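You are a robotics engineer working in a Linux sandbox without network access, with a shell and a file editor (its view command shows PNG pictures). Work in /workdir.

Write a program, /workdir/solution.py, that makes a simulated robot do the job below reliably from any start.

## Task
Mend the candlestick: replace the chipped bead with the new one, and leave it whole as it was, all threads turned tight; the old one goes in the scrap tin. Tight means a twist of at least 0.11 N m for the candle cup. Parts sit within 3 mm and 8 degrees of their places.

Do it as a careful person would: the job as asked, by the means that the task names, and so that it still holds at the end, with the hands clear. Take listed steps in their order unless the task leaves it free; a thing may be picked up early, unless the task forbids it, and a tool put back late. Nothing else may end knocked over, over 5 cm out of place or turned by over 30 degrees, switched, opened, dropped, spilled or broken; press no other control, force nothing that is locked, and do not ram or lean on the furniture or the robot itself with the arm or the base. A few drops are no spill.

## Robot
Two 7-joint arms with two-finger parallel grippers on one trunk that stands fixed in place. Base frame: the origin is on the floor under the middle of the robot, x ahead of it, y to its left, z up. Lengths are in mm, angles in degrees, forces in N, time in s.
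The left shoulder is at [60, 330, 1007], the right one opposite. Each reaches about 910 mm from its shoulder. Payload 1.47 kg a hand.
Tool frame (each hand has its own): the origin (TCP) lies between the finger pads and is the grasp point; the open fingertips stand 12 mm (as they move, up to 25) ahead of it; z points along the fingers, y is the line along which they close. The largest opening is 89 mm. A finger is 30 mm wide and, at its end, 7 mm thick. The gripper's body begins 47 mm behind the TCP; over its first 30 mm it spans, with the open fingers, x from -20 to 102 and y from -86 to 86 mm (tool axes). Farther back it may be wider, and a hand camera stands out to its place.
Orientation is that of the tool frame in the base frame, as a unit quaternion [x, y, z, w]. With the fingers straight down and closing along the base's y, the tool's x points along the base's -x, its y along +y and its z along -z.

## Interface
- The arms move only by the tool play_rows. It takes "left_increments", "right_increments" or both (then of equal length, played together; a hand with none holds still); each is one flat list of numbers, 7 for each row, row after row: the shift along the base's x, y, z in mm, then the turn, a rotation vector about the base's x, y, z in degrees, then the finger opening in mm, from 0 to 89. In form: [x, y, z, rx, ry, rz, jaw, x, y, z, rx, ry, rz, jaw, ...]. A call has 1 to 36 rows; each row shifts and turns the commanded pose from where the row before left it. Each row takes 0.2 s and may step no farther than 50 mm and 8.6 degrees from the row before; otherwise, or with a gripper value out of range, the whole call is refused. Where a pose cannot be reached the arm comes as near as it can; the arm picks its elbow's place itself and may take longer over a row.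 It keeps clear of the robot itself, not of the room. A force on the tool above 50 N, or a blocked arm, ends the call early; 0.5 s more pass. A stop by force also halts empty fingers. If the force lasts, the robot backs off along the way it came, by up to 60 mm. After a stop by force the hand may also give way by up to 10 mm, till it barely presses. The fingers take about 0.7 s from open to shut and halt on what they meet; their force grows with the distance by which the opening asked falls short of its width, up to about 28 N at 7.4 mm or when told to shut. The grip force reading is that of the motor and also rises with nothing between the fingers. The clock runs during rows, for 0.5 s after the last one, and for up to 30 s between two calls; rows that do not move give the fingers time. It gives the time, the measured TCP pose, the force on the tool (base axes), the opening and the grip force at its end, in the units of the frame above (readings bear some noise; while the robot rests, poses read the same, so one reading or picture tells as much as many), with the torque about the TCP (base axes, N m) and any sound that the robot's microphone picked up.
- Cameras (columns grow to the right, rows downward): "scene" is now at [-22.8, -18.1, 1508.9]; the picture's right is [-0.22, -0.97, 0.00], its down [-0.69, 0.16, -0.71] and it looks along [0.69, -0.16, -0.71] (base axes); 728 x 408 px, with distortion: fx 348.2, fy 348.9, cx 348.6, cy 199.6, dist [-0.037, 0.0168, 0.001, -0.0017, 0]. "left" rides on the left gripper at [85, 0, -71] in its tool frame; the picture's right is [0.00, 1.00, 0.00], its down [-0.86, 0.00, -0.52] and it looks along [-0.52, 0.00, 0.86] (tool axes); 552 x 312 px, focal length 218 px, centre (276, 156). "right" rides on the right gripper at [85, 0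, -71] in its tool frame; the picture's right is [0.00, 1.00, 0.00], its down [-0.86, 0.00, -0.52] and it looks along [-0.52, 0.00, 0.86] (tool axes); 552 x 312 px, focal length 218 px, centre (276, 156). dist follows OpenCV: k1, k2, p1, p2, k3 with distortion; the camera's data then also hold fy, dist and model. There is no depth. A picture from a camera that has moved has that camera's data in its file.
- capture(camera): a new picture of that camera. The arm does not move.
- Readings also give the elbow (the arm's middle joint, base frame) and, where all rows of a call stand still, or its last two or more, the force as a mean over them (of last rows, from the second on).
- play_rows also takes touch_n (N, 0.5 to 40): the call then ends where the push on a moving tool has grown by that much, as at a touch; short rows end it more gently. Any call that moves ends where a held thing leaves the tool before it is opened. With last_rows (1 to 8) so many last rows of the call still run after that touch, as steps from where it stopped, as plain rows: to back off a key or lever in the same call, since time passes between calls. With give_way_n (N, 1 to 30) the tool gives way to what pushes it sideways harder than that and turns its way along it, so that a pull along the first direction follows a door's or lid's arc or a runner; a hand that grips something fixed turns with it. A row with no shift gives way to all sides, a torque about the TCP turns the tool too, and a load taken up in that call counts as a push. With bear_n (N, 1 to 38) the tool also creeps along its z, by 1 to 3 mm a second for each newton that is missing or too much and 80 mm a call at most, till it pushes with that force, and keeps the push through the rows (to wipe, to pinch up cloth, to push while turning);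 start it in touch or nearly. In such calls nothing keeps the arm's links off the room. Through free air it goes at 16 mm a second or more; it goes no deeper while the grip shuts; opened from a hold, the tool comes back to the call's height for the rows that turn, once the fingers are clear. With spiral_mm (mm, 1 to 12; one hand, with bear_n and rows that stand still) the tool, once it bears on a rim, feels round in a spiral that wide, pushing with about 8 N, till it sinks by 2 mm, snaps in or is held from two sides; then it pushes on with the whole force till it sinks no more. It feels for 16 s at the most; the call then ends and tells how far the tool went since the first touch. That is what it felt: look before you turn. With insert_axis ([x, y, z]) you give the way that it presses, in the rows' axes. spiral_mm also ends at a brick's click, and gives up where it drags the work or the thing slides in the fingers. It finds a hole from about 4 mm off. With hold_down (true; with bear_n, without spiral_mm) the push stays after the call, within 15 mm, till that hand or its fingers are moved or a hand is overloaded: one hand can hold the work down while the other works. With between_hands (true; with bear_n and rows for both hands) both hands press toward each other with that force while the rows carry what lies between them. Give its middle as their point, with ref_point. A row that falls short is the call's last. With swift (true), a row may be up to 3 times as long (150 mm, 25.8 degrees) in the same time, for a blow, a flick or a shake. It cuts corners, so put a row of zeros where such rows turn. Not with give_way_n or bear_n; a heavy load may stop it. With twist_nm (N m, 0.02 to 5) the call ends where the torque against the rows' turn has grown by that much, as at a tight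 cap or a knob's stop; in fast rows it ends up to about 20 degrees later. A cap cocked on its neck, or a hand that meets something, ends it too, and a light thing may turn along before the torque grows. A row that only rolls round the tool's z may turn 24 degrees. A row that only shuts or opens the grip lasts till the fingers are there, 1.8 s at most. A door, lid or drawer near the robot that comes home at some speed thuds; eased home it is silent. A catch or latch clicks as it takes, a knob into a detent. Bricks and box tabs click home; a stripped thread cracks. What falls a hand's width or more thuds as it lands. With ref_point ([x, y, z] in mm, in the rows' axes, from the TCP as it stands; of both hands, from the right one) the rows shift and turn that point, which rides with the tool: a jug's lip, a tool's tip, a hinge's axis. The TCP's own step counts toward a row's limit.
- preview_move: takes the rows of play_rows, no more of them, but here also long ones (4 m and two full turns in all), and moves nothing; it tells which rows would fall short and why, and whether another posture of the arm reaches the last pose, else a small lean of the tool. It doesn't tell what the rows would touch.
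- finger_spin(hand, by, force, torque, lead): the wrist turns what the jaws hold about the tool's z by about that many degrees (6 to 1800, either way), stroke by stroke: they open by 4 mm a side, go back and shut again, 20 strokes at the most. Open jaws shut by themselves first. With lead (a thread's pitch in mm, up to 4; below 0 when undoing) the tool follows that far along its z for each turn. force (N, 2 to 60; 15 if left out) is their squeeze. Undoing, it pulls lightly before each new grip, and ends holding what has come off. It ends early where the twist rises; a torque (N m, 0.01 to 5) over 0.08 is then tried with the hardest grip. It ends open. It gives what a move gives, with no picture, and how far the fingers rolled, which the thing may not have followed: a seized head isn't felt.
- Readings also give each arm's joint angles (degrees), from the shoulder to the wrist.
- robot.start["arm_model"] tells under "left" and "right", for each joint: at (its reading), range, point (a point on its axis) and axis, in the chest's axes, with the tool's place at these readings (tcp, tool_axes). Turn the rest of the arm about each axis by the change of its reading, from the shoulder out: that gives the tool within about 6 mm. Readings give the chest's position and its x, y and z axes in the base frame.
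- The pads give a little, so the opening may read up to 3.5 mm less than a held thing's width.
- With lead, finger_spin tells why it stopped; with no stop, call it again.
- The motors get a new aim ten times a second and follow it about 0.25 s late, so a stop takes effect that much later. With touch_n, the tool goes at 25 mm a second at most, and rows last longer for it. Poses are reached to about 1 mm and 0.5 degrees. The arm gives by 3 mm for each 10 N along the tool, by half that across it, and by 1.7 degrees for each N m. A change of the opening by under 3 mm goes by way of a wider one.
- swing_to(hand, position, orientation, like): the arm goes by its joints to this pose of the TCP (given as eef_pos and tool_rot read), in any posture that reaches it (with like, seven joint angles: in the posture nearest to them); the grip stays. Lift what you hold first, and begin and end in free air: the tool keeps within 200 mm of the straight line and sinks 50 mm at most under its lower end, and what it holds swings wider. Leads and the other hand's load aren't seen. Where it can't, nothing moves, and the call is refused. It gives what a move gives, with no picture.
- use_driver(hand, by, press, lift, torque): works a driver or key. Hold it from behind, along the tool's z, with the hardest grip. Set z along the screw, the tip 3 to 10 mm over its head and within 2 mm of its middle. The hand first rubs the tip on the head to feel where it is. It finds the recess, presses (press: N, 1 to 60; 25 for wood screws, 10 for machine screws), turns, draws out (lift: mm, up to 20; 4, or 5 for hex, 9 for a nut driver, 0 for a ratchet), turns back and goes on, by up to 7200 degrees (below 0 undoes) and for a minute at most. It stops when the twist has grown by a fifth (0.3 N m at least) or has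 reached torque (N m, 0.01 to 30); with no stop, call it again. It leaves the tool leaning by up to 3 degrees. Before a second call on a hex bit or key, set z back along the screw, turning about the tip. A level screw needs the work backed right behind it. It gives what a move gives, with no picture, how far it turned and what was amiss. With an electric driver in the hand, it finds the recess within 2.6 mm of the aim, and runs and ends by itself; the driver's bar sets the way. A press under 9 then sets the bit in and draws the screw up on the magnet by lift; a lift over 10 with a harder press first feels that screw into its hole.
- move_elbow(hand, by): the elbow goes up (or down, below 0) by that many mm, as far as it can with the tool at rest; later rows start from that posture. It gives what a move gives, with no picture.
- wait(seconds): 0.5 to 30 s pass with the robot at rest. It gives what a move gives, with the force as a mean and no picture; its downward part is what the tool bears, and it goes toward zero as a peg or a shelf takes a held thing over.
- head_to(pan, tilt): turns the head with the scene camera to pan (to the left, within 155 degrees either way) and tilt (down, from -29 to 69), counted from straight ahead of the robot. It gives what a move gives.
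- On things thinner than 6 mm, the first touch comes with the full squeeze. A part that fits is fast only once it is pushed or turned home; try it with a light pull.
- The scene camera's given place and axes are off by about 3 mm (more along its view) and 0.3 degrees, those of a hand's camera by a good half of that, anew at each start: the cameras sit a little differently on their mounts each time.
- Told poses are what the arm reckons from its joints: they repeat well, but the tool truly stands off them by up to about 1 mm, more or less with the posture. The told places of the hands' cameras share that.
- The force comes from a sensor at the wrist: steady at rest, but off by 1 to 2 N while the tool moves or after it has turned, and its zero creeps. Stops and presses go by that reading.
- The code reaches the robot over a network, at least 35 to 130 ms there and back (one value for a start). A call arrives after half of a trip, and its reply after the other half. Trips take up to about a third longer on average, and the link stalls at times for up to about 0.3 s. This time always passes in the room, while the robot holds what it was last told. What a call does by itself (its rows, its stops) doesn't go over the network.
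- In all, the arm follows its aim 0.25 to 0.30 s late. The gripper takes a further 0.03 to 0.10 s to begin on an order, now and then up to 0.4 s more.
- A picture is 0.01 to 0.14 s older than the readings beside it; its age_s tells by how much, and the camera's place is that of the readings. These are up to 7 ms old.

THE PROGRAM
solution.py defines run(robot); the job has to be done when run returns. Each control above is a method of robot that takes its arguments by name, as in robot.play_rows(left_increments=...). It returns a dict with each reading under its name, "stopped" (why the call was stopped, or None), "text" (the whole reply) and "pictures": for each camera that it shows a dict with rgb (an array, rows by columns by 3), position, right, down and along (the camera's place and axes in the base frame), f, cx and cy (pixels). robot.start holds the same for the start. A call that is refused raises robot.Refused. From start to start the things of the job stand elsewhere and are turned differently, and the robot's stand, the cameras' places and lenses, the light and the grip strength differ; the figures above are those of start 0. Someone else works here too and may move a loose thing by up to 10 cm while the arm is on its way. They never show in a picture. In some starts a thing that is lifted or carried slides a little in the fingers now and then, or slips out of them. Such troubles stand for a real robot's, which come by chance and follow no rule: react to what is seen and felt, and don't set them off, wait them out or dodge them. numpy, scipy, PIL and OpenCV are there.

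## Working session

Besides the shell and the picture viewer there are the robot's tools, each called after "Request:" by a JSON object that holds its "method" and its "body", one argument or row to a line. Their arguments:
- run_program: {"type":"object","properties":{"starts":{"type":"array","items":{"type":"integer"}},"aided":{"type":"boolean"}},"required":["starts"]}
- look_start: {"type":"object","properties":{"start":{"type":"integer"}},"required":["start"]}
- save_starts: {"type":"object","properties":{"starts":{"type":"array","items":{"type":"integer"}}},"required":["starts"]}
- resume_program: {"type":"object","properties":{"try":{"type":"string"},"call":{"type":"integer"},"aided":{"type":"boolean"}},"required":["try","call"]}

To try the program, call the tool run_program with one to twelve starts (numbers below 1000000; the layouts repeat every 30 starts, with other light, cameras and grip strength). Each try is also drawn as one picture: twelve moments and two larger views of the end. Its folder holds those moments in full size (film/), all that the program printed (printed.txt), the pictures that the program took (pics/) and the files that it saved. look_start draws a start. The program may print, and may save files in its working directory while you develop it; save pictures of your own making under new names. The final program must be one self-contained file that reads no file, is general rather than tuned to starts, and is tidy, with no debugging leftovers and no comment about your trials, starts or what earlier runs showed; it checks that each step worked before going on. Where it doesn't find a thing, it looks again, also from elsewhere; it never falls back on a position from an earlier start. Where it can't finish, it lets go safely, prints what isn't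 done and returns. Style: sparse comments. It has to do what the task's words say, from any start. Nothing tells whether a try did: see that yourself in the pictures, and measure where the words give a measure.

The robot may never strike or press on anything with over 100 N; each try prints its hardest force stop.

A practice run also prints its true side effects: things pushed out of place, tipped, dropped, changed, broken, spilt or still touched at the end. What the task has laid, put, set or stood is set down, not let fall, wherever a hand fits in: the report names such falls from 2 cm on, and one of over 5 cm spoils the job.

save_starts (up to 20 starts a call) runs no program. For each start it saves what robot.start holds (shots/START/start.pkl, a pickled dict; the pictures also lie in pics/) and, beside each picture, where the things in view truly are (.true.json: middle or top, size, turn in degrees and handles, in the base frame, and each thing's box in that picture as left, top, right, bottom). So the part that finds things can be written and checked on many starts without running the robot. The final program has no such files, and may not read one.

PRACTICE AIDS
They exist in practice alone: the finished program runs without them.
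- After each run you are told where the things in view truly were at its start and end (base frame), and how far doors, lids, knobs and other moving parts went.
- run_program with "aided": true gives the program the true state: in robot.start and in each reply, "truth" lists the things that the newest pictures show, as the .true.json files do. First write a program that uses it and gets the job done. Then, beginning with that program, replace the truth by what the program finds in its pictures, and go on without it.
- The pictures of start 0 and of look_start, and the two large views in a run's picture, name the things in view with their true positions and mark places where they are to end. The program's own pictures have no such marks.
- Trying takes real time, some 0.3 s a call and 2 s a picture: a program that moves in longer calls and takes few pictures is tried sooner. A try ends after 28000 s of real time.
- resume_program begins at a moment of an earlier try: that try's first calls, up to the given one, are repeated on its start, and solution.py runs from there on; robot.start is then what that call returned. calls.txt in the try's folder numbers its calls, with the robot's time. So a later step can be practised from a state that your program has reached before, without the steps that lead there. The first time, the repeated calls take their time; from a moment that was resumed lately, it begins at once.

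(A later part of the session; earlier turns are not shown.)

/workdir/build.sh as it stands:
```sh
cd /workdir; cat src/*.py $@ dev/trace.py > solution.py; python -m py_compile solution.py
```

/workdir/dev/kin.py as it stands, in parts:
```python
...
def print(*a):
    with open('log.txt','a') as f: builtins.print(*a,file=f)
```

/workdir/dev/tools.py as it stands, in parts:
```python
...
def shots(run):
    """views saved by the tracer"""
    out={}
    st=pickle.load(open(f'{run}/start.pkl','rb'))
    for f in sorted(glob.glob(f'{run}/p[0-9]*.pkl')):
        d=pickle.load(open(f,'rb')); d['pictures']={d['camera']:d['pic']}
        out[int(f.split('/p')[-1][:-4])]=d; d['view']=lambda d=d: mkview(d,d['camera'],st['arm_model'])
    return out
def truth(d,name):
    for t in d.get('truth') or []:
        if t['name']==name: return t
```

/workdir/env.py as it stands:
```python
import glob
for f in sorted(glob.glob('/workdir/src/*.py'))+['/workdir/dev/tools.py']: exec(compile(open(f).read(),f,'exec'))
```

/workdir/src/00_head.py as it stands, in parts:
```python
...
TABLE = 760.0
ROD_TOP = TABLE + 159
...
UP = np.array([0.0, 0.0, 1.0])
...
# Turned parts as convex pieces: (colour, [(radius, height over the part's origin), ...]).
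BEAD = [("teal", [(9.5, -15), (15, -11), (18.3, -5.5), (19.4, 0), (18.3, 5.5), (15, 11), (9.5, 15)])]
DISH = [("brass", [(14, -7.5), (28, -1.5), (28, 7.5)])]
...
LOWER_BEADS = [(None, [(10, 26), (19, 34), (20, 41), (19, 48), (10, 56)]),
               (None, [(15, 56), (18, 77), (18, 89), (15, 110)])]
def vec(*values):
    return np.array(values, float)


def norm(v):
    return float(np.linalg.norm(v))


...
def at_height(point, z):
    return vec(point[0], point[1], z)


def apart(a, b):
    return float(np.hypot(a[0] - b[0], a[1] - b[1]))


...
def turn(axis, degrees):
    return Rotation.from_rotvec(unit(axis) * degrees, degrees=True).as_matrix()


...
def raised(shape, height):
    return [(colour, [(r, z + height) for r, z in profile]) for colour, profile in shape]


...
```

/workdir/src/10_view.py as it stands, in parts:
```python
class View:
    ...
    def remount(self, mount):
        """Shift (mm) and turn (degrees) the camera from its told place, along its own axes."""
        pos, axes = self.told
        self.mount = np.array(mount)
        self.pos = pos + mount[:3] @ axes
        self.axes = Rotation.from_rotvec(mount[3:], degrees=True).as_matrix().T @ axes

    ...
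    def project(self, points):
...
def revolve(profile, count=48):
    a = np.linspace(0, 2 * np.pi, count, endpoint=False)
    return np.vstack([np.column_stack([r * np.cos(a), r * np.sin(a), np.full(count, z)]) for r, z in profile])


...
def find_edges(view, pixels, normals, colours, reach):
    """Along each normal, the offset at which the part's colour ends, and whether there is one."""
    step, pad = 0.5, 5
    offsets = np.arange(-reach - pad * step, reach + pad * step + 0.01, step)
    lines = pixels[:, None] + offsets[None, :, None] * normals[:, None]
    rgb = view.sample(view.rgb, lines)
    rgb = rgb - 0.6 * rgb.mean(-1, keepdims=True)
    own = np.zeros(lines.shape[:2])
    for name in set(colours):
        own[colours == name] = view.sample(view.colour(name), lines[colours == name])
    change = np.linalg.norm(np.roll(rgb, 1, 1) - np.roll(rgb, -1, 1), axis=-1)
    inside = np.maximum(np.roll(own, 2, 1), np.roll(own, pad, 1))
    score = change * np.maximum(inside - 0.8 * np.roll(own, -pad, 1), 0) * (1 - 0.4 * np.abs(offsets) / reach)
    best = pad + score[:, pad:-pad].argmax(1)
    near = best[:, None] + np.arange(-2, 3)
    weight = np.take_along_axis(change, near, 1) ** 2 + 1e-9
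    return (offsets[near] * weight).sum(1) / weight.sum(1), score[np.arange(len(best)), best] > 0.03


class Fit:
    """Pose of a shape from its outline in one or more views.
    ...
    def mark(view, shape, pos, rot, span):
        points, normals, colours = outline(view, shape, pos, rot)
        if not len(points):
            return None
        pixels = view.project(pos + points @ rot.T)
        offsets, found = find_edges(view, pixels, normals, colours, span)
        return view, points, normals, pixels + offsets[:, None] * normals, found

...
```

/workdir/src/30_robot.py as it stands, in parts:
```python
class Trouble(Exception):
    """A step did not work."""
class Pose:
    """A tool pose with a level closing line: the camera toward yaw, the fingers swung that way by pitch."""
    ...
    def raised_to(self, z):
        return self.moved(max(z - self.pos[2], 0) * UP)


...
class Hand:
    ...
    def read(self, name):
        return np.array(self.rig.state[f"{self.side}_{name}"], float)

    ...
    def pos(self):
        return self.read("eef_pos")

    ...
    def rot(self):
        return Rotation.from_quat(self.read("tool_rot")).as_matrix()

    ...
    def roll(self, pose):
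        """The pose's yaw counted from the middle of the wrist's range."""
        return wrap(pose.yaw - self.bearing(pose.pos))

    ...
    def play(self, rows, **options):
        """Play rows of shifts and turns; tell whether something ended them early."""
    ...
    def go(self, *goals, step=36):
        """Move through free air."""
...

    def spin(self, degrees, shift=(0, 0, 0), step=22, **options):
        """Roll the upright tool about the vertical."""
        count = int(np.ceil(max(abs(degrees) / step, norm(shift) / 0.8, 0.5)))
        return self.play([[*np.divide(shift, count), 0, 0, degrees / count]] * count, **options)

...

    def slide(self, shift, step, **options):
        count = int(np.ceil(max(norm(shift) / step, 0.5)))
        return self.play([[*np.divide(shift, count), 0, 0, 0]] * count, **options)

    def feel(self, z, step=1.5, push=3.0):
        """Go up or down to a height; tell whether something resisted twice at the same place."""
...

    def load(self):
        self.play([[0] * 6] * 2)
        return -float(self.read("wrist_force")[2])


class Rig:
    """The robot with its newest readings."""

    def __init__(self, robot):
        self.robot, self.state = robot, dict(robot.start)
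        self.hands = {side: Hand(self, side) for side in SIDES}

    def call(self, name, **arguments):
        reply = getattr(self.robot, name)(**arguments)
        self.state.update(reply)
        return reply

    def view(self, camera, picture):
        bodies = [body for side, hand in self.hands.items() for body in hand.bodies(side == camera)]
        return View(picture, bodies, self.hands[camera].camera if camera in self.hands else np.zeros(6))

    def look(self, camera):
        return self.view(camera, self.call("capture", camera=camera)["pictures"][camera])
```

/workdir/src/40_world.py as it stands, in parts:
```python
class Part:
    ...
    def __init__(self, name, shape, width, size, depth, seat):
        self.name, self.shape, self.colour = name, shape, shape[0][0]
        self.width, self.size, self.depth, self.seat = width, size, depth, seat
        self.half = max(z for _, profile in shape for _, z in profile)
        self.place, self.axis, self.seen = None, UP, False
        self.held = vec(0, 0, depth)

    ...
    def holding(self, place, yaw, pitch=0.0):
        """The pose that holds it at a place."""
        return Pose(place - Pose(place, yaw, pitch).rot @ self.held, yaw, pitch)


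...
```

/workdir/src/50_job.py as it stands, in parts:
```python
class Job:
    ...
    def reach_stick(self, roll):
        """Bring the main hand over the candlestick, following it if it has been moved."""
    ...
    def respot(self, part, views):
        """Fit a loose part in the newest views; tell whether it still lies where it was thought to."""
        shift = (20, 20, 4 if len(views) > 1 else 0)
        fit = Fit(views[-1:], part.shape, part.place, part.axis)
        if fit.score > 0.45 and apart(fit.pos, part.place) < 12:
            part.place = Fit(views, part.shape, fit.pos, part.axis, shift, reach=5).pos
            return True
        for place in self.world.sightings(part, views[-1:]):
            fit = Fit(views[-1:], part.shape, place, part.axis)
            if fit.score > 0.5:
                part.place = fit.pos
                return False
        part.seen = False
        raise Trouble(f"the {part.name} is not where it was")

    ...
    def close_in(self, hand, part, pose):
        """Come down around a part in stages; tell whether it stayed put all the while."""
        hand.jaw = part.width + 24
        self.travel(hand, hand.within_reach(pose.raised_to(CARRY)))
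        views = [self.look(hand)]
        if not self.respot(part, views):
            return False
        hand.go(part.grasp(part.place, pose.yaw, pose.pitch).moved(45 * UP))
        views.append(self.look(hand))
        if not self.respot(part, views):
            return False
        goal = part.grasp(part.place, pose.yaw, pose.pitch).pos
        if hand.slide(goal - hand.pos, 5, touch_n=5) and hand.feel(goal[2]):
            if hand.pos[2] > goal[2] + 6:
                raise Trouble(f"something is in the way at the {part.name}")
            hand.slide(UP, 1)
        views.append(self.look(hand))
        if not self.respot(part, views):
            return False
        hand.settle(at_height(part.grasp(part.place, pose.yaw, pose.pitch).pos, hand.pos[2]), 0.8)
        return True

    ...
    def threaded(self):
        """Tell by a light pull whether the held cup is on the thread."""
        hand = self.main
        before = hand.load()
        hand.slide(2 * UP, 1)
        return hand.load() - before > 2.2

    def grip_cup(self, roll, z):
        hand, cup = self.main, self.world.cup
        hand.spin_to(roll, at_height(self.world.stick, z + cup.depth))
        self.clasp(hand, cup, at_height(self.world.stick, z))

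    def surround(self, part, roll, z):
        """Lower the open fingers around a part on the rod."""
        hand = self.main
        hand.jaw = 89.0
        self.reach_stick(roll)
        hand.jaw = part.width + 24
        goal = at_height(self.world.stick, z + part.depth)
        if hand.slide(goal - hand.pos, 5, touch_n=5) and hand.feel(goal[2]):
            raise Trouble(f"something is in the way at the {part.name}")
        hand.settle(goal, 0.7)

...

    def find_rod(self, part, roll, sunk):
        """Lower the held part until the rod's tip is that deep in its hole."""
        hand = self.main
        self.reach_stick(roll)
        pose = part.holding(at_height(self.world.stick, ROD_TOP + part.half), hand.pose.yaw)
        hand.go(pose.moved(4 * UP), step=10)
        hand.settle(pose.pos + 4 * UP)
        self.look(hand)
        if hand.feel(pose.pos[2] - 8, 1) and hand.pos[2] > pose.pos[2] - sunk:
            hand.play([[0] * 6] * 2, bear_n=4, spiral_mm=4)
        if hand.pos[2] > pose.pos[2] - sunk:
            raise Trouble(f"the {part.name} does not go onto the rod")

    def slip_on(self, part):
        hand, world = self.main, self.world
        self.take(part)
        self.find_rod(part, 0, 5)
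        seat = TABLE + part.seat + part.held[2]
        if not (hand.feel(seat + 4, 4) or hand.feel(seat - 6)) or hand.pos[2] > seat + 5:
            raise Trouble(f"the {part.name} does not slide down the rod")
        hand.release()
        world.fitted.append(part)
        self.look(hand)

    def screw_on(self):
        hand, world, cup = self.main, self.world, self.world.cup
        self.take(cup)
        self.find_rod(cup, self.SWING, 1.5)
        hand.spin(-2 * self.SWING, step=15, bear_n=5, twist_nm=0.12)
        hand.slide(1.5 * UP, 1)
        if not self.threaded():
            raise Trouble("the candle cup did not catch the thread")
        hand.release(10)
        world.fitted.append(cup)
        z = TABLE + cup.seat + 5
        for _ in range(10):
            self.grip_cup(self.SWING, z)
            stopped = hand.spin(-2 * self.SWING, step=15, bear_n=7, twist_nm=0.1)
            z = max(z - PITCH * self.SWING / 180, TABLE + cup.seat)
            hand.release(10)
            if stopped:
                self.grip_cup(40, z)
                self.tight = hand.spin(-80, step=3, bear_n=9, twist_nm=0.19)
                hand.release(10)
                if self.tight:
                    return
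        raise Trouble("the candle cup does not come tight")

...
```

View /workdir/v/m.png

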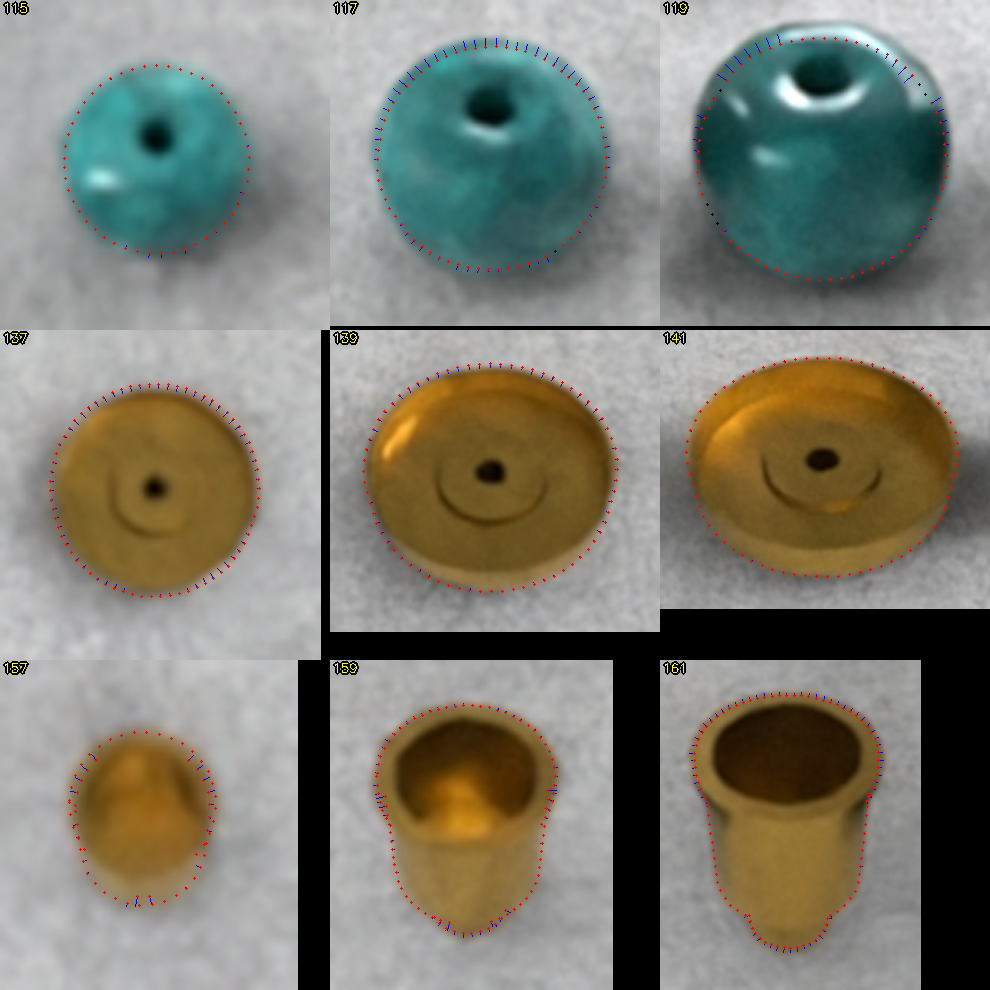

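```bash
cd /workdir && cat > dev/calib.py <<'E'
import sys; sys.path.insert(0,'/workdir')
from env import *
from scipy.optimize import least_squares
names='bias fr fh dr dtop dlow cr ctop cb cbz cn be b1 b2 b3'.split()
g0=vec(0,52,7,28,7.5,-1.5,13.5,19,12.6,-6,7.5,20,19.3,16.7,13)
sg=vec(1,1,2,1,.3,2,1,.3,1,3,1,1,.7,1,1.5)
def shapes(g):
    b,fr,fh,dr,dt,dl,cr,ct,cb,cz,cn,be,b1,b2,b3=g
    Bd=[("teal",[(b3,-15),(b2,-11),(b1,-5.5),(be,0),(b1,5.5),(b2,11),(b3,15)])]
    Di=[("brass",[(14,-7.5),(dr,dl),(dr,dt)])]
    Cu=[("brass",[(cn,cz-3),(cb,cz),(cb,16)]),("brass",[(cr,16),(cr,ct)]),("brass",[(cn,-19),(cn,cz-3)])]
    Fo=[("brass",[(fr,0),(fr,fh),(13,22)])]
    return {'new bead':Bd,'brass drip dish':Di,'candle cup':Cu,'stack':Fo+LOWER_BEADS+[(None,p) for _,p in raised(Bd,125)]+raised(Di,147.5)+raised(Cu,169)}
groups=[];runs=[f'runs/011_start{s}' for s in (0,1,22,23)]+[f'runs/012_start{s}' for s in (3,7,14)]
for i,r in enumerate(runs):
    D=shots(r); ks=[k for k in D if D[k]['camera']!='scene']
    n=7 if '011' in r else 4
    groups.append((i,'stack',[D[k]['view']() for k in ks[:n]],at_height(truth(D[ks[0]],'candle cup')['centre'],760)))
    for nm,z in (('new bead',775),('brass drip dish',767.5),('candle cup',779)):
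        kk=[k for k in ks[n:] if D[k]['camera']==D[ks[0]]['camera'] and truth(D[k],nm) and abs(truth(D[k],nm)['centre'][2]-z)<1 and apart(truth(D[k],nm)['centre'],D[k][D[k]['camera']+'_eef_pos'])<15]
        if kk: groups.append((i,nm,[D[k]['view']() for k in kk],at_height(truth(D[kk[0]],nm)['centre'],z)))
print([(g[0],g[1],len(g[2])) for g in groups])
x=np.concatenate([g0,np.zeros(6*len(runs))]+[g[3][:2] for g in groups]); N=len(g0); M=N+6*len(runs)
for it in range(3):
    marks=[];S=shapes(x[:N])
    for j,(i,nm,vs,c) in enumerate(groups):
        p=at_height(x[M+2*j:],c[2])
        for v in vs:
            v.remount(x[N+6*i:N+6*i+6])
            for pi,(col,_) in enumerate(S[nm]):
                if col is None: continue
                m=Fit.mark(v,[(cc if q==pi else None,pp) for q,(cc,pp) in enumerate(S[nm])],p,np.eye(3),6 if it==0 else 2.5)
                if m: marks.append((j,v,pi,m[2][m[4]],m[3][m[4]]))
    def res(x):
        S={k:[revolve(p) for _,p in s] for k,s in shapes(x[:N]).items()}; out=[]
        for i,nm,vs,c in groups:
            for v in vs: v.remount(x[N+6*i:N+6*i+6])
        for j,v,pi,n,e in marks:
            px=v.project(at_height(x[M+2*j:],groups[j][3][2])+S[groups[j][1]][pi])
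            r=(px@n.T).max(0)-(e*n).sum(1)-x[0]
            out.append(np.sign(r)*np.sqrt(np.log1p((r/.6)**2))*.5)
        return np.concatenate(out+[(x[:N]-g0)/sg,x[N:M]/np.tile([1,1,1.5,.1,.1,.1],len(runs))])
    x=least_squares(res,x,diff_step=None,max_nfev=8,x_scale='jac').x
    print(dict(zip(names,x[:N].round(2).tolist())))
print(x[N:M].reshape(-1,6))
for j,g in enumerate(groups): print(g[0],g[1],x[M+2*j:M+2*j+2]-g[3][:2])
E
time python dev/calib.py
```

```text
[(0, 'stack', 7), (1, 'stack', 7), (2, 'stack', 7), (3, 'stack', 7), (4, 'stack', 4), (4, 'new bead', 3), (4, 'brass drip dish', 3), (4, 'candle cup', 3), (5, 'stack', 4), (6, 'stack', 4), (6, 'new bead', 3), (6, 'brass drip dish', 3), (6, 'candle cup', 3)]
{'bias': 0.43, 'fr': 51.95, 'fh': 9.69, 'dr': 27.41, 'dtop': 6.96, 'dlow': -1.28, 'cr': 13.98, 'ctop': 18.79, 'cb': 12.73, 'cbz': -6.82, 'cn': 8.42, 'be': 19.72, 'b1': 19.12, 'b2': 16.41, 'b3': 11.73}
{'bias': 0.3, 'fr': 51.96, 'fh': 9.63, 'dr': 27.42, 'dtop': 6.91, 'dlow': -1.3, 'cr': 14.03, 'ctop': 18.78, 'cb': 12.7, 'cbz': -6.88, 'cn': 8.45, 'be': 19.7, 'b1': 19.17, 'b2': 16.5, 'b3': 11.3}
{'bias': 0.3, 'fr': 51.99, 'fh': 9.57, 'dr': 27.43, 'dtop': 6.92, 'dlow': -1.28, 'cr': 14.04, 'ctop': 18.79, 'cb': 12.71, 'cbz': -6.84, 'cn': 8.45, 'be': 19.68, 'b1': 19.21, 'b2': 16.47, 'b3': 11.24}
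[[ 0.23 -0.92  1.83  0.12  0.09  0.05]
 [-1.79  0.27  1.17 -0.02  0.02  0.05]
 [-0.92  0.   -0.16 -0.01  0.11  0.08]
 [-0.67 -0.2   0.44  0.09 -0.01  0.  ]
 [-0.71  0.7   0.28 -0.04  0.14  0.1 ]
 [-0.92 -0.45 -3.33  0.05 -0.03 -0.  ]
 [ 0.25  1.11 -1.71  0.05  0.19  0.11]]
0 stack [ 0.57 -0.78]
1 stack [ 1.61 -0.53]
2 stack [-0.03 -0.49]
3 stack [-0.44  0.84]
4 stack [-0.52  1.05]
4 new bead [-0.14  0.59]
4 brass drip dish [-1.17  0.62]
4 candle cup [-1.34  1.06]
5 stack [-1.29 -1.3 ]
6 stack [0.06 1.53]
6 new bead [-0.32  0.77]
6 brass drip dish [-0.06  0.78]
6 candle cup [-0.31  0.28]
real	0m35.388s
user	0m37.806s
sys	0m1.907s
```

```bash
cd /workdir && awk '/> slip_on new/{f=1} f' runs/012_start14/log.txt | grep "TOUCH\|spira\|fit 3\|> find_rod" | cut -c1-300; echo; awk '/> take_off/{n++} n>=1' runs/012_start14/log.txt | awk '/> slip_on new/{exit} {print}' | awk '/< threaded False/{f=1} f' | grep -v "^> respot\|^< respot\|captu\|^> travel" | cut -c1-170
```

```text
   fit 3 Fit([686.2  89.2 776.9] ax[  0.   0. 100.] s0.84) 
> find_rod new bead 0 5
127 205.3 play_ l n12 d[ 0. 0. -11.7 0. ] j0 touch=3.0 -> [521.7 88.1 948.2] [-27.7 -0.3 0.3] F[0.1 0.1 0.4] T0.0 w40.0 !TOUCH 6 <new 520 89 934 -13 1>
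128 206.7 play_ l n10 d[0. 0. -9.7 0. ] j0 touch=3.0 -> [521.7 88.1 948.2] [-27.7 -0.3 0.3] F[0.2 -0.1 0.4] T0.0 w40.0 !TOUCH 4
129 218.8 play_ l n2 d[0. 0. 0. 0.] j0 bear_=4 spira=4 -> [524.6 85.8 899.4] [-27.7 0.1 -0.2] F[-0.2 0.1 0.3] T-0.01 w40.0 !the left tool went since the first touch: [2.9 -2.3 -48.6] stopped in row 2 (left hand): it sank and bears again or is held from two sides; the commanded pose is now the measur
131 220.9 play_ l n7 d[0. 0. -9.8 0. ] j0 touch=3.0 -> [524.8 85.7 899.5] [-27.7 0.1 -0.2] F[0.0 -0.1 0.1] T0.0 w40.0 !TOUCH 3 <new 523 87 885 -13 1>
132 222.2 play_ l n6 d[0. 0. -8. 0.] j0 touch=3.0 -> [524.9 85.5 899.5] [-27.7 0.1 -0.2] F[0.0 0.1 0.3] T-0.01 w40.0 !TOUCH 3
   fit 3 Fit([646.6   6.  765.7] ax[  0.   0. 100.] s0.95) 
> find_rod drip dish 0 5
149 246.9 play_ l n7 d[ 0. 0. -10.1 0. ] j0 touch=3.0 -> [522.2 87.6 921.3] [-27.2 0.1 0.1] F[-0.2 0.0 0.5] T0.0 w55.7 !TOUCH 7 <dish 523 87 907 -86 0>
150 248.2 play_ l n3 d[0. 0. -3.9 0. ] j0 touch=3.0 -> [522.4 87.5 921.3] [-27.2 0.1 0.1] F[-0.2 0.3 0.3] T0.0 w55.7 !TOUCH 3
   fit 3 Fit([616.6 184.7 780.8] ax[  0.   0. 100.] s0.94) 
> find_rod candle cup 150 1.50
166 267.7 play_ l n12 d[ 0. 0. -11.7 0. ] j0 touch=3.0 -> [521.7 87.5 956.3] [122.2 0.3 -0.2] F[-0.3 -0.3 0.0] T0.0 w26.9 !TOUCH 6 <cup 524 85 938 -178 1>
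167 269.0 play_ l n10 d[0. 0. -9.8 0. ] j0 touch=3.0 -> [521.7 87.5 956.3] [122.2 0.3 -0.2] F[0.1 0.1 0.3] T0.0 w26.9 !TOUCH 3
168 286.2 play_ l n2 d[0. 0. 0. 0.] j0 bear_=4 spira=4 -> [521.5 89.4 955.3] [123. 0.2 0.1] F[-2.5 2.1 3.2] T0.0 w26.9 !the left tool went since the first touch: [-0.2 1.8 -0.7] <cup 523 87 937 -177 0>

< threaded False cpu 0.0
69 122.6 play_ l n2 d[0. 0. 5.1 0. ] j0 touch=6 -> [521.0 87.5 962.1] [122.5 0.3 -0. ] F[-0.3 0.0 -0.7] T0.0 w26.9 <cup 522 87 943 -177 0>
70 123.4 play_ l n1 d[0. 0. 12.9 0. ] j0 -> [521.0 87.6 974.9] [122.5 0.3 -0. ] F[-0.2 -0.2 -0.7] T0.0 w26.9 <cup 522 87 956 -177 0>
> park left
> choose_spot left
< choose_spot Pose([615.4 184.9 797.6] 345 0) cpu 0.4
72 128.4 play_ l n19 d[ 94.4 97.3 0.1 -137.5] j0 -> [616.9 184.4 975.3] [-14.9 -0. -0.1] F[-0.4 -1.8 -2.0] T-0.02 w26.9 <cup 617 184 957 46 1>
> set_down left Pose([615.4 184.9 797.6] 345 0) 20
74 130.2 play_ l n5 d[ -1.5 0.5 -157.7 -0.1] j0 -> [615.2 184.6 818.2] [-15.4 -0.2 0.1] F[-0.9 -2.0 -1.3] T-0.01 w26.9 <cup 616 185 799 45 1>
75 131.6 play_ l n4 d[ 0. 0. -15.6 0. ] j0 touch=3.0 -> [614.7 184.5 802.1] [-15.3 -0.1 0.1] F[-0.1 0.1 -0.3] T0.0 w26.9 <cup 615 185 783 45 1>
76 133.2 play_ l n9 d[ 0. 0. -12.5 0. ] j0 touch=3.0 -> [614.8 185.0 797.8] [-15.3 -0.1 0.1] F[0.5 0.1 0.1] T0.0 w26.9 !TOUCH 5 <cup 615 185 779 45 1>
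77 134.5 play_ l n6 d[0. 0. -8.2 0. ] j0 touch=3.0 -> [614.7 185.0 797.8] [-15.3 -0.1 0.1] F[-0.1 0.0 0.3] T0.0 w26.9 !TOUCH 3
78 135.5 play_ l n1 d[0. 0. 0. 0.] j41 -> [614.7 185.0 797.8] [-15.3 0. 0.1] F[-0.1 0.1 0.1] T0.0 w41.2 <cup 615 185 779 45 0>
> take_off
> surround drip dish 0 907.50
> reach_stick 0
79 137.9 play_ l n9 d[-93.1 -97.3 177.2 -12.4] j89 -> [521.2 87.5 974.5] [-27.7 -0.1 0.4] F[-0.3 0.3 -0.4] T0.0 w88.8
   fit 1 Fit([521.3  87.5 760. ] ax[  0.   0. 100.] s1.00) 
< reach_stick view cpu 0.2
81 141.0 play_ l n11 d[ 0.1 -0. -51. 0. ] j79 touch=5 -> [521.2 87.3 923.8] [-27.7 -0. 0.4] F[-0.2 0.0 -0.1] T0.01 w78.9
82 142.7 play_ l n1 d[0. 0. 0. 0.] j0 -> [521.5 87.4 924.7] [-27.7 -0.2 0.3] F[-0.1 0.2 2.3] T0.01 w55.7
84 144.7 play_ l n6 d[0. 0. 25.8 0. ] j0 touch=6 -> [521.4 87.8 949.7] [-27.7 -0.2 0.3] F[0.3 -0.6 -0.9] T-0.01 w55.7 <dish 523 87 932 -57 0>
85 145.7 play_ l n1 d[0. 0. 25.3 -0. ] j0 -> [521.4 87.2 975.8] [-27.7 -0.2 -0.2] F[-0.2 -0.4 -0.9] T-0.01 w55.7 <dish 522 87 958 -57 1>
> park left
> choose_spot left
< choose_spot Pose([645.2   5.1 784.7] 30 0) cpu 0.3
87 148.4 play_ l n8 d[123.8 -82.1 -0.8 57.7] j0 -> [645.3 4.4 974.8] [29.8 0.1 -0.1] F[0.0 -0.5 -1.1] T0.0 w55.7 <dish 646 5 957 0 1>
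> set_down left Pose([645.2   5.1 784.7] 30 0) 20
89 150.3 play_ l n5 d[ -0.1 0.7 -170.1 0.2] j0 -> [646.1 5.8 805.3] [30.2 0.1 -0.2] F[0.0 -0.7 0.1] T0.0 w55.7 <dish 647 6 788 1 1>
90 151.7 play_ l n4 d[ 0. 0. -15.6 0. ] j0 touch=3.0 -> [645.3 6.3 788.8] [30.2 0.1 -0.1] F[-0.2 0.0 -0.7] T0.0 w55.7 <dish 646 6 771 1 1>
91 153.6 play_ l n9 d[ 0. 0. -12.1 0. ] j0 touch=3.0 -> [645.9 6.0 785.0] [30.2 0.1 -0.1] F[0.0 -0.6 0.0] T0.0 w55.7 !TOUCH 6 <dish 647 6 768 1 1>
92 155.0 play_ l n6 d[0. 0. -8.3 0. ] j0 touch=3.0 -> [645.9 6.0 785.0] [30.2 0.1 -0.1] F[0.3 -0.1 0.2] T-0.01 w55.7 !TOUCH 3
93 156.0 play_ l n1 d[0. 0. 0. 0.] j70 -> [645.9 6.0 784.9] [30.2 0.1 -0.1] F[0.3 0.0 -0.2] T0.0 w69.7 <dish 647 6 767 1 0>
> take_off
> surround chipped bead 0 885.00
> reach_stick 0
94 159.4 play_ l n14 d[-124.6 81.5 190.1 -57.9] j89 -> [520.1 87.3 974.5] [-27.5 -0.3 0.2] F[0.3 0.4 0.1] T-0.01 w88.8
   fit 1 Fit([521.8  88.1 760. ] ax[  0.   0. 100.] s0.98) 
< reach_stick view cpu 0.2
96 163.5 play_ l n16 d[ 1.7 0.8 -77.5 0. ] j62 touch=5 -> [522.3 87.2 897.8] [-27.4 -0.2 0.2] F[-0.1 -0.5 -0.2] T-0.01 w61.6
97 164.3 play_ l n1 d[-0.3 0.5 -0.5 0. ] j62 -> [522.0 88.2 897.9] [-27.4 -0.3 0.2] F[0.0 -0.1 0.4] T0.0 w61.6
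98 166.1 play_ l n1 d[0. 0. 0. 0.] j0 -> [521.8 88.0 897.9] [-27.4 -0.2 0.2] F[0.3 -0.1 0.3] T0.0 w39.1 <old 523 88 885 -57 0>
100 169.3 play_ l n12 d[0. 0. 56.1 0. ] j0 touch=6 -> [522.0 88.1 954.8] [-27.4 -0.3 0.2] F[-0.9 -0.1 -1.0] T-0.01 w39.1 <old 523 88 942 -57 0>
101 170.1 play_ l n1 d[0. 0. 20.2 -0. ] j0 -> [521.3 87.6 974.0] [-27.4 -0.2 0.2] F[-0.2 0.7 -0.8] T0.0 w39.1 <old 522 87 961 -57 0>
> scrap
> tin_pose left
< tin_pose Pose([542.5 -80.  791.9] 321 0) cpu 0.1
103 172.2 play_ l n5 d[ 21.2 -167.6 1. -11.6] j0 -> [543.0 -79.8 975.0] [-39.3 -0.1 0. ] F[-0.2 -0.3 -0.4] T0.02 w39.1 <old 543 -80 962 -69 0>
> find_tin [view] [542.5 -80.  760. ] 220
   tin (array([540. , -77.5, 760. ]), 96.0, 0.6924059391021729)
< find_tin True cpu 1.2
> set_down left Pose([540.  -77.5 791.9] 321 0) 38
105 175.2 play_ l n5 d[ -3. 2.3 -145.1 0.3] j0 -> [540.0 -77.0 831.3] [-39.2 0. -0.3] F[-0.4 -0.7 -0.3] T0.01 w39.1 <old 540 -77 818 -69 0>
106 177.7 play_ l n9 d[ 0. 0. -34.4 0. ] j0 touch=3.0 -> [539.9 -76.5 796.0] [-39.2 0.2 -0.4] F[0.0 0.2 -0.5] T0.0 w39.1 <old 540 -77 783 -69 0>
107 179.5 play_ l n9 d[ 0. 0. -12.1 0. ] j0 touch=3.0 -> [540.3 -77.3 792.0] [-39.2 0.1 -0.4] F[0.1 0.0 -0.2] T0.0 w39.1 !TOUCH 6 <old 541 -78 779 -69 0>
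108 180.8 play_ l n6 d[0. 0. -8.1 0. ] j0 touch=3.0 -> [540.3 -77.4 792.0] [-39.2 0.1 -0.4] F[0.1 -0.2 0.5] T-0.01 w39.1 !TOUCH 3
109 181.8 play_ l n1 d[0. 0. 0. 0.] j53 -> [540.3 -77.3 791.9] [-39.2 0.1 -0.4] F[0.2 0.1 0.1] T0.01 w53.1
110 183.9 play_ l n7 d[ 2.2 -2.7 183.1 0.2] j53 -> [542.1 -79.8 974.6] [-38.8 0.2 -0.1] F[0.1 -0.1 -0.1] T0.0 w53.1
> find_tin [view] [540.  -77.5 760. ] 220
   tin (array([542.5, -80. , 760. ]), 96.0, 0.6696212887763977)
< find_tin True cpu 1.3
> sightings chipped bead [view]
< sightings [[540.8 -76.5 775. ]] cpu 0.0
```

```bash
cd /workdir && cat > ed.py <<'E'
def sub(path,*pairs):
    path='/workdir/src/'+path if '/' not in path else path
    s=open(path).read()
    for a,b in zip(pairs[::2],pairs[1::2]):
        if isinstance(a,tuple):
            i=s.index(a[0]); j=s.index(a[1],i+1) if a[1] else len(s); s=s[:i]+b+s[j:]
        else:
            assert s.count(a)==1,(s.count(a),a); s=s.replace(a,b)
    open(path,'w').write(s)
E
python - <<'E'
from ed import sub
sub('00_head.py',('BEAD = [','LOWER_BEADS'),'''BEAD = [("teal", [(11.3, -15), (16.5, -11), (19.2, -5.5), (19.8, 0), (19.2, 5.5), (16.5, 11), (11.3, 15)])]
DISH = [("brass", [(14, -7.5), (27.5, -1.3), (27.5, 7)])]
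CUP = [("brass", [(8.5, -10), (12.7, -7), (12.7, 16)]),
       ("brass", [(14, 16), (14, 19)]),
       ("brass", [(8.5, -19), (8.5, -10)])]
FOOT = [("brass", [(52, 0), (52, 9.5), (13, 22)])]
''')
sub('10_view.py','    return (offsets[near] * weight).sum(1) / weight.sum(1), score[np.arange(len(best)), best] > 0.03',
'    return (offsets[near] * weight).sum(1) / weight.sum(1) + bleed, score[np.arange(len(best)), best] > 0.03',
'step, pad = 0.5, 5','step, pad, bleed = 0.5, 5, 0.3')
sub('40_world.py','self.half = max(z for','self.half = -min(z for')
sub('30_robot.py',('    def spin(self','    def slide('),'''    def spin(self, degrees, shift=(0, 0, 0), about=None, step=22, **options):
        """Roll the upright tool about the vertical through itself or through a point close by."""
        arm = np.zeros(3) if about is None else at_height(self.pos - about, 0)
        count = int(np.ceil(max(abs(degrees) / step, (norm(shift) + norm(arm * np.radians(degrees))) / 0.8, 0.5)))
        path = np.array([turn(UP, share * degrees) @ arm + share * np.array(shift)
                         for share in np.linspace(0, 1, count + 1)])
        return self.play([[*move, 0, 0, degrees / count] for move in np.diff(path, axis=0)], **options)

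    def spin_to(self, roll, pos):
        self.spin(roll - self.roll(self.pose), pos - self.pos)

    def settle(self, pos):
        if apart(pos, self.pos) > 1 or abs(pos[2] - self.pos[2]) > 2:
            self.slide(pos - self.pos, 10)

''',('\n    def load(self)','\n\nclass Rig'),'')
sub('50_job.py',
('        shift = (20, 20, 4','        for place in self.world.sightings'),'''        fit = Fit(views[-1:], part.shape, part.place, part.axis, (20, 20, 3))
        if fit.score > 0.45 and apart(fit.pos, part.place) < 12:
            fit = Fit(views, part.shape, part.place, part.axis, (20, 20, 4))
            if fit.pos[2] < TABLE + part.half + 2.5 or len(views) == 1:
                fit = Fit(views, part.shape, at_height(fit.pos, TABLE + part.half), part.axis, reach=5)
            part.place = fit.pos
            return True
''',
', hand.pos[2]), 0.8)',', hand.pos[2]))',
'hand.settle(goal, 0.7)','hand.settle(goal)',
('        hand = self.main\n        before = hand.load()','    def grip_cup'),'''        return self.main.feel(self.main.pos[2] + 7, 1)

''',
('    def find_rod(','    def slip_on'),'''    def find_rod(self, part, roll, spacing):
        """Dab the held part on the rod's tip, here and there, until the tip sinks into its hole."""
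        hand = self.main
        self.reach_stick(roll)
        pose = part.holding(at_height(self.world.stick, ROD_TOP + part.half), hand.pose.yaw)
        offsets = sorted(((x + y / 2, 0.87 * y) for x in range(-3, 4) for y in (-1, 0, 1)),
                         key=lambda offset: np.hypot(offset[0], 1.8 * offset[1]))
        places = [pose.pos + spacing * pose.rot[:, :2] @ offset for offset in offsets[:15]]
        rim, touches = pose.pos[2], []
        while places and len(touches) < 20:
            place = places.pop(0)
            hand.go(hand.pose.raised_to(rim + 2.5), Pose(at_height(place, rim + 2.5), pose.yaw), step=8)
            hand.slide(-10 * UP, 1.2, touch_n=2.5)
            touches.append((hand.pos[2], place))
            rim = max(rim, hand.pos[2])
            if hand.pos[2] < rim - 1.8:
                return
            deepest = min(range(len(touches)), key=lambda index: touches[index][0])
            if touches[deepest][0] < rim - 1.8:
                places.insert(0, touches[deepest][1])
                touches[deepest] = (rim, places[0])
        raise Trouble(f"the {part.name} does not go onto the rod")

''','self.find_rod(part, 0, 5)','self.find_rod(part, 0, 2.4 if part is world.new else 1.4)',
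'self.find_rod(cup, self.SWING, 1.5)','self.find_rod(cup, self.SWING, 1.4)',
'''step=15, bear_n=5, twist_nm=0.12)
        hand.slide(1.5 * UP, 1)
''','''about=world.stick, step=15, bear_n=5, twist_nm=0.12)
''')
E
sh build.sh
```

```text
(no output)
```

Request:
{"method": "run_program", "body": {
  "starts": [7,22,10,6],
  "aided": true
}}

```text
start 7: the program ran to its end; ended at 212 s after 126 calls; force stops 0; side effects: stick bead is still touched; picture: runs/013_start7/film.png
truly, at the start (base frame, mm): candlestick foot middle [543.0, 32.0, 839.0], turned -70.0 degrees; large blue bead middle [543.0, 32.0, 801.0], turned -70.0 degrees; large yellow bead middle [543.0, 32.0, 823.0], turned -70.0 degrees; large red bead middle [543.0, 32.0, 843.0], turned -70.0 degrees; large yellow bead middle [543.0, 32.0, 863.0], turned -70.0 degrees; new bead middle [536.0, 162.0, 775.0], turned -104.0 degrees; brass drip dish middle [543.0, 32.0, 907.0], turned -70.0 degrees; candle cup middle [543.0, 32.0, 929.0], turned -70.0 degrees; chipped bead middle [543.0, 32.0, 885.0], turned -70.0 degrees; stick scrap top [520.0, -124.0, 764.0], turned -69.0 degrees; scrap tin middle [520.0, -124.0, 774.0], turned -69.0 degrees; spare bead tray middle [473.0, 274.0, 766.0], turned -71.0 degrees
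truly, at the end (base frame, mm): candlestick foot middle [542.0, 31.0, 839.0], turned -70.0 degrees; large blue bead middle [542.0, 31.0, 801.0], turned -69.0 degrees; large yellow bead middle [542.0, 32.0, 823.0], turned -69.0 degrees; large red bead middle [542.0, 32.0, 843.0], turned -69.0 degrees; large yellow bead middle [542.0, 32.0, 863.0], turned -69.0 degrees; new bead middle [542.0, 32.0, 900.0], turned -92.0 degrees; brass drip dish middle [645.0, 125.0, 767.0], turned -128.0 degrees; candle cup middle [675.0, 50.0, 779.0], turned 19.0 degrees; chipped bead middle [522.0, -128.0, 779.0], turned -88.0 degrees; stick scrap top [520.0, -124.0, 764.0], turned -69.0 degrees; scrap tin middle [520.0, -124.0, 774.0], turned -69.0 degrees; polished cabochon stone middle [675.0, -170.0, 765.0], turned -90.0 degrees; spare bead tray middle [473.0, 274.0, 766.0], turned -71.0 degrees; polished cabochon stone middle [700.0, -210.0, 765.0], turned -90.0 degrees; small flowered vase middle [699.0, 303.0, 789.0], turned -150.0 degrees; round medallion blank middle [670.0, -255.0, 762.0], turned -90.0 degrees
truly, parts that move: tape measure rewind button slides from 0 (shut) to 1 (open) mm: -0 at the start, -0 to -0 on the way, -0 at the end
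Not done: the new bead does not slide down the rod

start 22: the program ran to its end; ended at 142 s after 81 calls; force stops 0; side effects: none; picture: runs/013_start22/film.png
truly, at the start (base frame, mm): candlestick foot middle [544.0, -47.0, 839.0], turned -83.0 degrees; large blue bead middle [544.0, -47.0, 801.0], turned -83.0 degrees; large yellow bead middle [544.0, -47.0, 823.0], turned -83.0 degrees; large red bead middle [544.0, -47.0, 843.0], turned -83.0 degrees; large yellow bead middle [544.0, -47.0, 863.0], turned -83.0 degrees; new bead middle [641.0, 77.0, 775.0], turned 157.0 degrees; brass drip dish middle [544.0, -47.0, 907.0], turned -83.0 degrees; candle cup middle [544.0, -47.0, 929.0], turned -83.0 degrees; chipped bead middle [544.0, -47.0, 885.0], turned -83.0 degrees; stick scrap top [539.0, -230.0, 764.0], turned -101.0 degrees; scrap tin middle [539.0, -230.0, 774.0], turned -101.0 degrees; spare bead tray middle [529.0, 197.0, 766.0], turned -93.0 degrees
truly, at the end (base frame, mm): candlestick foot middle [544.0, -47.0, 839.0], turned -83.0 degrees; large blue bead middle [544.0, -47.0, 801.0], turned -83.0 degrees; large yellow bead middle [544.0, -47.0, 823.0], turned -83.0 degrees; large red bead middle [544.0, -47.0, 843.0], turned -83.0 degrees; large yellow bead middle [544.0, -47.0, 863.0], turned -83.0 degrees; new bead middle [641.0, 77.0, 775.0], turned 157.0 degrees; brass drip dish middle [545.0, -48.0, 907.0], turned -78.0 degrees; candle cup middle [660.0, -115.0, 779.0], turned -6.0 degrees; chipped bead middle [544.0, -47.0, 885.0], turned -83.0 degrees; stick scrap top [539.0, -230.0, 764.0], turned -101.0 degrees; scrap tin middle [539.0, -230.0, 774.0], turned -101.0 degrees; spare bead tray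 middle [529.0, 197.0, 766.0], turned -93.0 degrees; candlestick leaflet middle [553.0, 486.0, 893.0], turned -91.0 degrees; polished cabochon stone middle [725.0, -270.0, 765.0], turned -90.0 degrees; small flowered vase middle [749.0, 203.0, 789.0], turned -150.0 degrees; polished cabochon stone middle [750.0, -310.0, 765.0], turned -90.0 degrees
Not done: the drip dish slipped out of the fingers

start 10: the program ran to its end; ended at 212 s after 119 calls; force stops 0; side effects: stick bead is still touched; picture: runs/013_start10/film.png
truly, at the start (base frame, mm): candlestick foot middle [634.0, 90.0, 839.0], turned -39.0 degrees; large blue bead middle [634.0, 90.0, 801.0], turned -39.0 degrees; large yellow bead middle [634.0, 90.0, 823.0], turned -39.0 degrees; large red bead middle [634.0, 90.0, 843.0], turned -39.0 degrees; large yellow bead middle [634.0, 90.0, 863.0], turned -39.0 degrees; new bead middle [633.0, 211.0, 781.0], turned 62.0 degrees; brass drip dish middle [634.0, 90.0, 907.0], turned -39.0 degrees; candle cup middle [634.0, 90.0, 929.0], turned -39.0 degrees; chipped bead middle [634.0, 90.0, 885.0], turned -39.0 degrees; stick scrap top [620.0, -89.0, 764.0], turned -101.0 degrees; scrap tin middle [620.0, -89.0, 774.0], turned -101.0 degrees; spare bead tray middle [648.0, 242.0, 766.0], turned -99.0 degrees
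truly, at the end (base frame, mm): candlestick foot middle [634.0, 90.0, 839.0], turned -39.0 degrees; large blue bead middle [634.0, 90.0, 801.0], turned -39.0 degrees; large yellow bead middle [634.0, 90.0, 823.0], turned -39.0 degrees; large red bead middle [634.0, 90.0, 843.0], turned -39.0 degrees; large yellow bead middle [634.0, 90.0, 863.0], turned -39.0 degrees; new bead middle [633.0, 91.0, 920.0], turned -51.0 degrees; brass drip dish middle [675.0, 5.0, 767.0], turned -107.0 degrees; candle cup middle [720.0, 141.0, 779.0], turned 89.0 degrees; chipped bead middle [622.0, -87.0, 779.0], turned -58.0 degrees; stick scrap top [620.0, -89.0, 764.0], turned -101.0 degrees; spare bead tray middle [660.0, 241.0, 766.0], turned -99.0 degrees; scrap tin middle [620.0, -89.0, 774.0], turned -101.0 degrees; small flowered vase middle [849.0, 303.0, 789.0], turned -150.0 degrees; polished cabochon stone middle [825.0, -170.0, 765.0], turned -90.0 degrees; tape measure rewind button middle [902.0, 334.0, 802.0], slid to -0.0 (shut 0.0, open 1.0); round wooden tray middle [884.0, 331.0, 766.0], turned -150.0 degrees
truly, parts that move: tape measure rewind button slides from 0 (shut) to 1 (open) mm: -0 at the start, -0 to -0 on the way, -0 at the end
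Not done: the new bead does not slide down the rod

start 6: the program ran to its end; ended at 145 s after 80 calls; force stops 0; side effects: stick dish is still touched; picture: runs/013_start6/film.png
truly, at the start (base frame, mm): candlestick foot middle [672.0, 150.0, 839.0], turned -107.0 degrees; large blue bead middle [672.0, 150.0, 801.0], turned -107.0 degrees; large yellow bead middle [672.0, 150.0, 823.0], turned -107.0 degrees; large red bead middle [672.0, 150.0, 843.0], turned -107.0 degrees; large yellow bead middle [672.0, 150.0, 863.0], turned -107.0 degrees; new bead middle [841.0, 67.0, 775.0], turned -120.0 degrees; brass drip dish middle [672.0, 150.0, 907.0], turned -107.0 degrees; candle cup middle [672.0, 150.0, 929.0], turned -107.0 degrees; chipped bead middle [672.0, 150.0, 885.0], turned -107.0 degrees; stick scrap top [681.0, -75.0, 764.0], turned -122.0 degrees; scrap tin middle [681.0, -75.0, 774.0], turned -122.0 degrees; spare bead tray middle [684.0, 313.0, 766.0], turned -84.0 degrees
truly, at the end (base frame, mm): candlestick foot middle [672.0, 151.0, 839.0], turned -106.0 degrees; large blue bead middle [672.0, 151.0, 801.0], turned -106.0 degrees; large yellow bead middle [672.0, 151.0, 823.0], turned -106.0 degrees; large red bead middle [672.0, 151.0, 843.0], turned -106.0 degrees; large yellow bead middle [672.0, 151.0, 863.0], turned -106.0 degrees; new bead middle [841.0, 67.0, 775.0], turned -120.0 degrees; brass drip dish middle [673.0, 152.0, 960.0], turned -106.0 degrees; candle cup middle [690.0, 50.0, 779.0], turned -60.0 degrees; chipped bead middle [672.0, 151.0, 885.0], turned -106.0 degrees; stick scrap top [681.0, -75.0, 764.0], turned -122.0 degrees; spare bead tray middle [684.0, 313.0, 766.0],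 turned -84.0 degrees; scrap tin middle [681.0, -75.0, 774.0], turned -122.0 degrees; small flowered vase middle [899.0, 353.0, 789.0], turned -150.0 degrees; polished cabochon stone middle [875.0, -120.0, 765.0], turned -90.0 degrees; tape measure rewind button middle [952.0, 384.0, 802.0], slid to -0.0 (shut 0.0, open 1.0); small glue tube middle [907.0, 416.0, 771.0], turned -49.0 degrees
truly, parts that move: tape measure rewind button slides from 0 (shut) to 1 (open) mm: -0 at the start, -0 to -0 on the way, -0 at the end
Not done: there is no room to put down the drip dish
```

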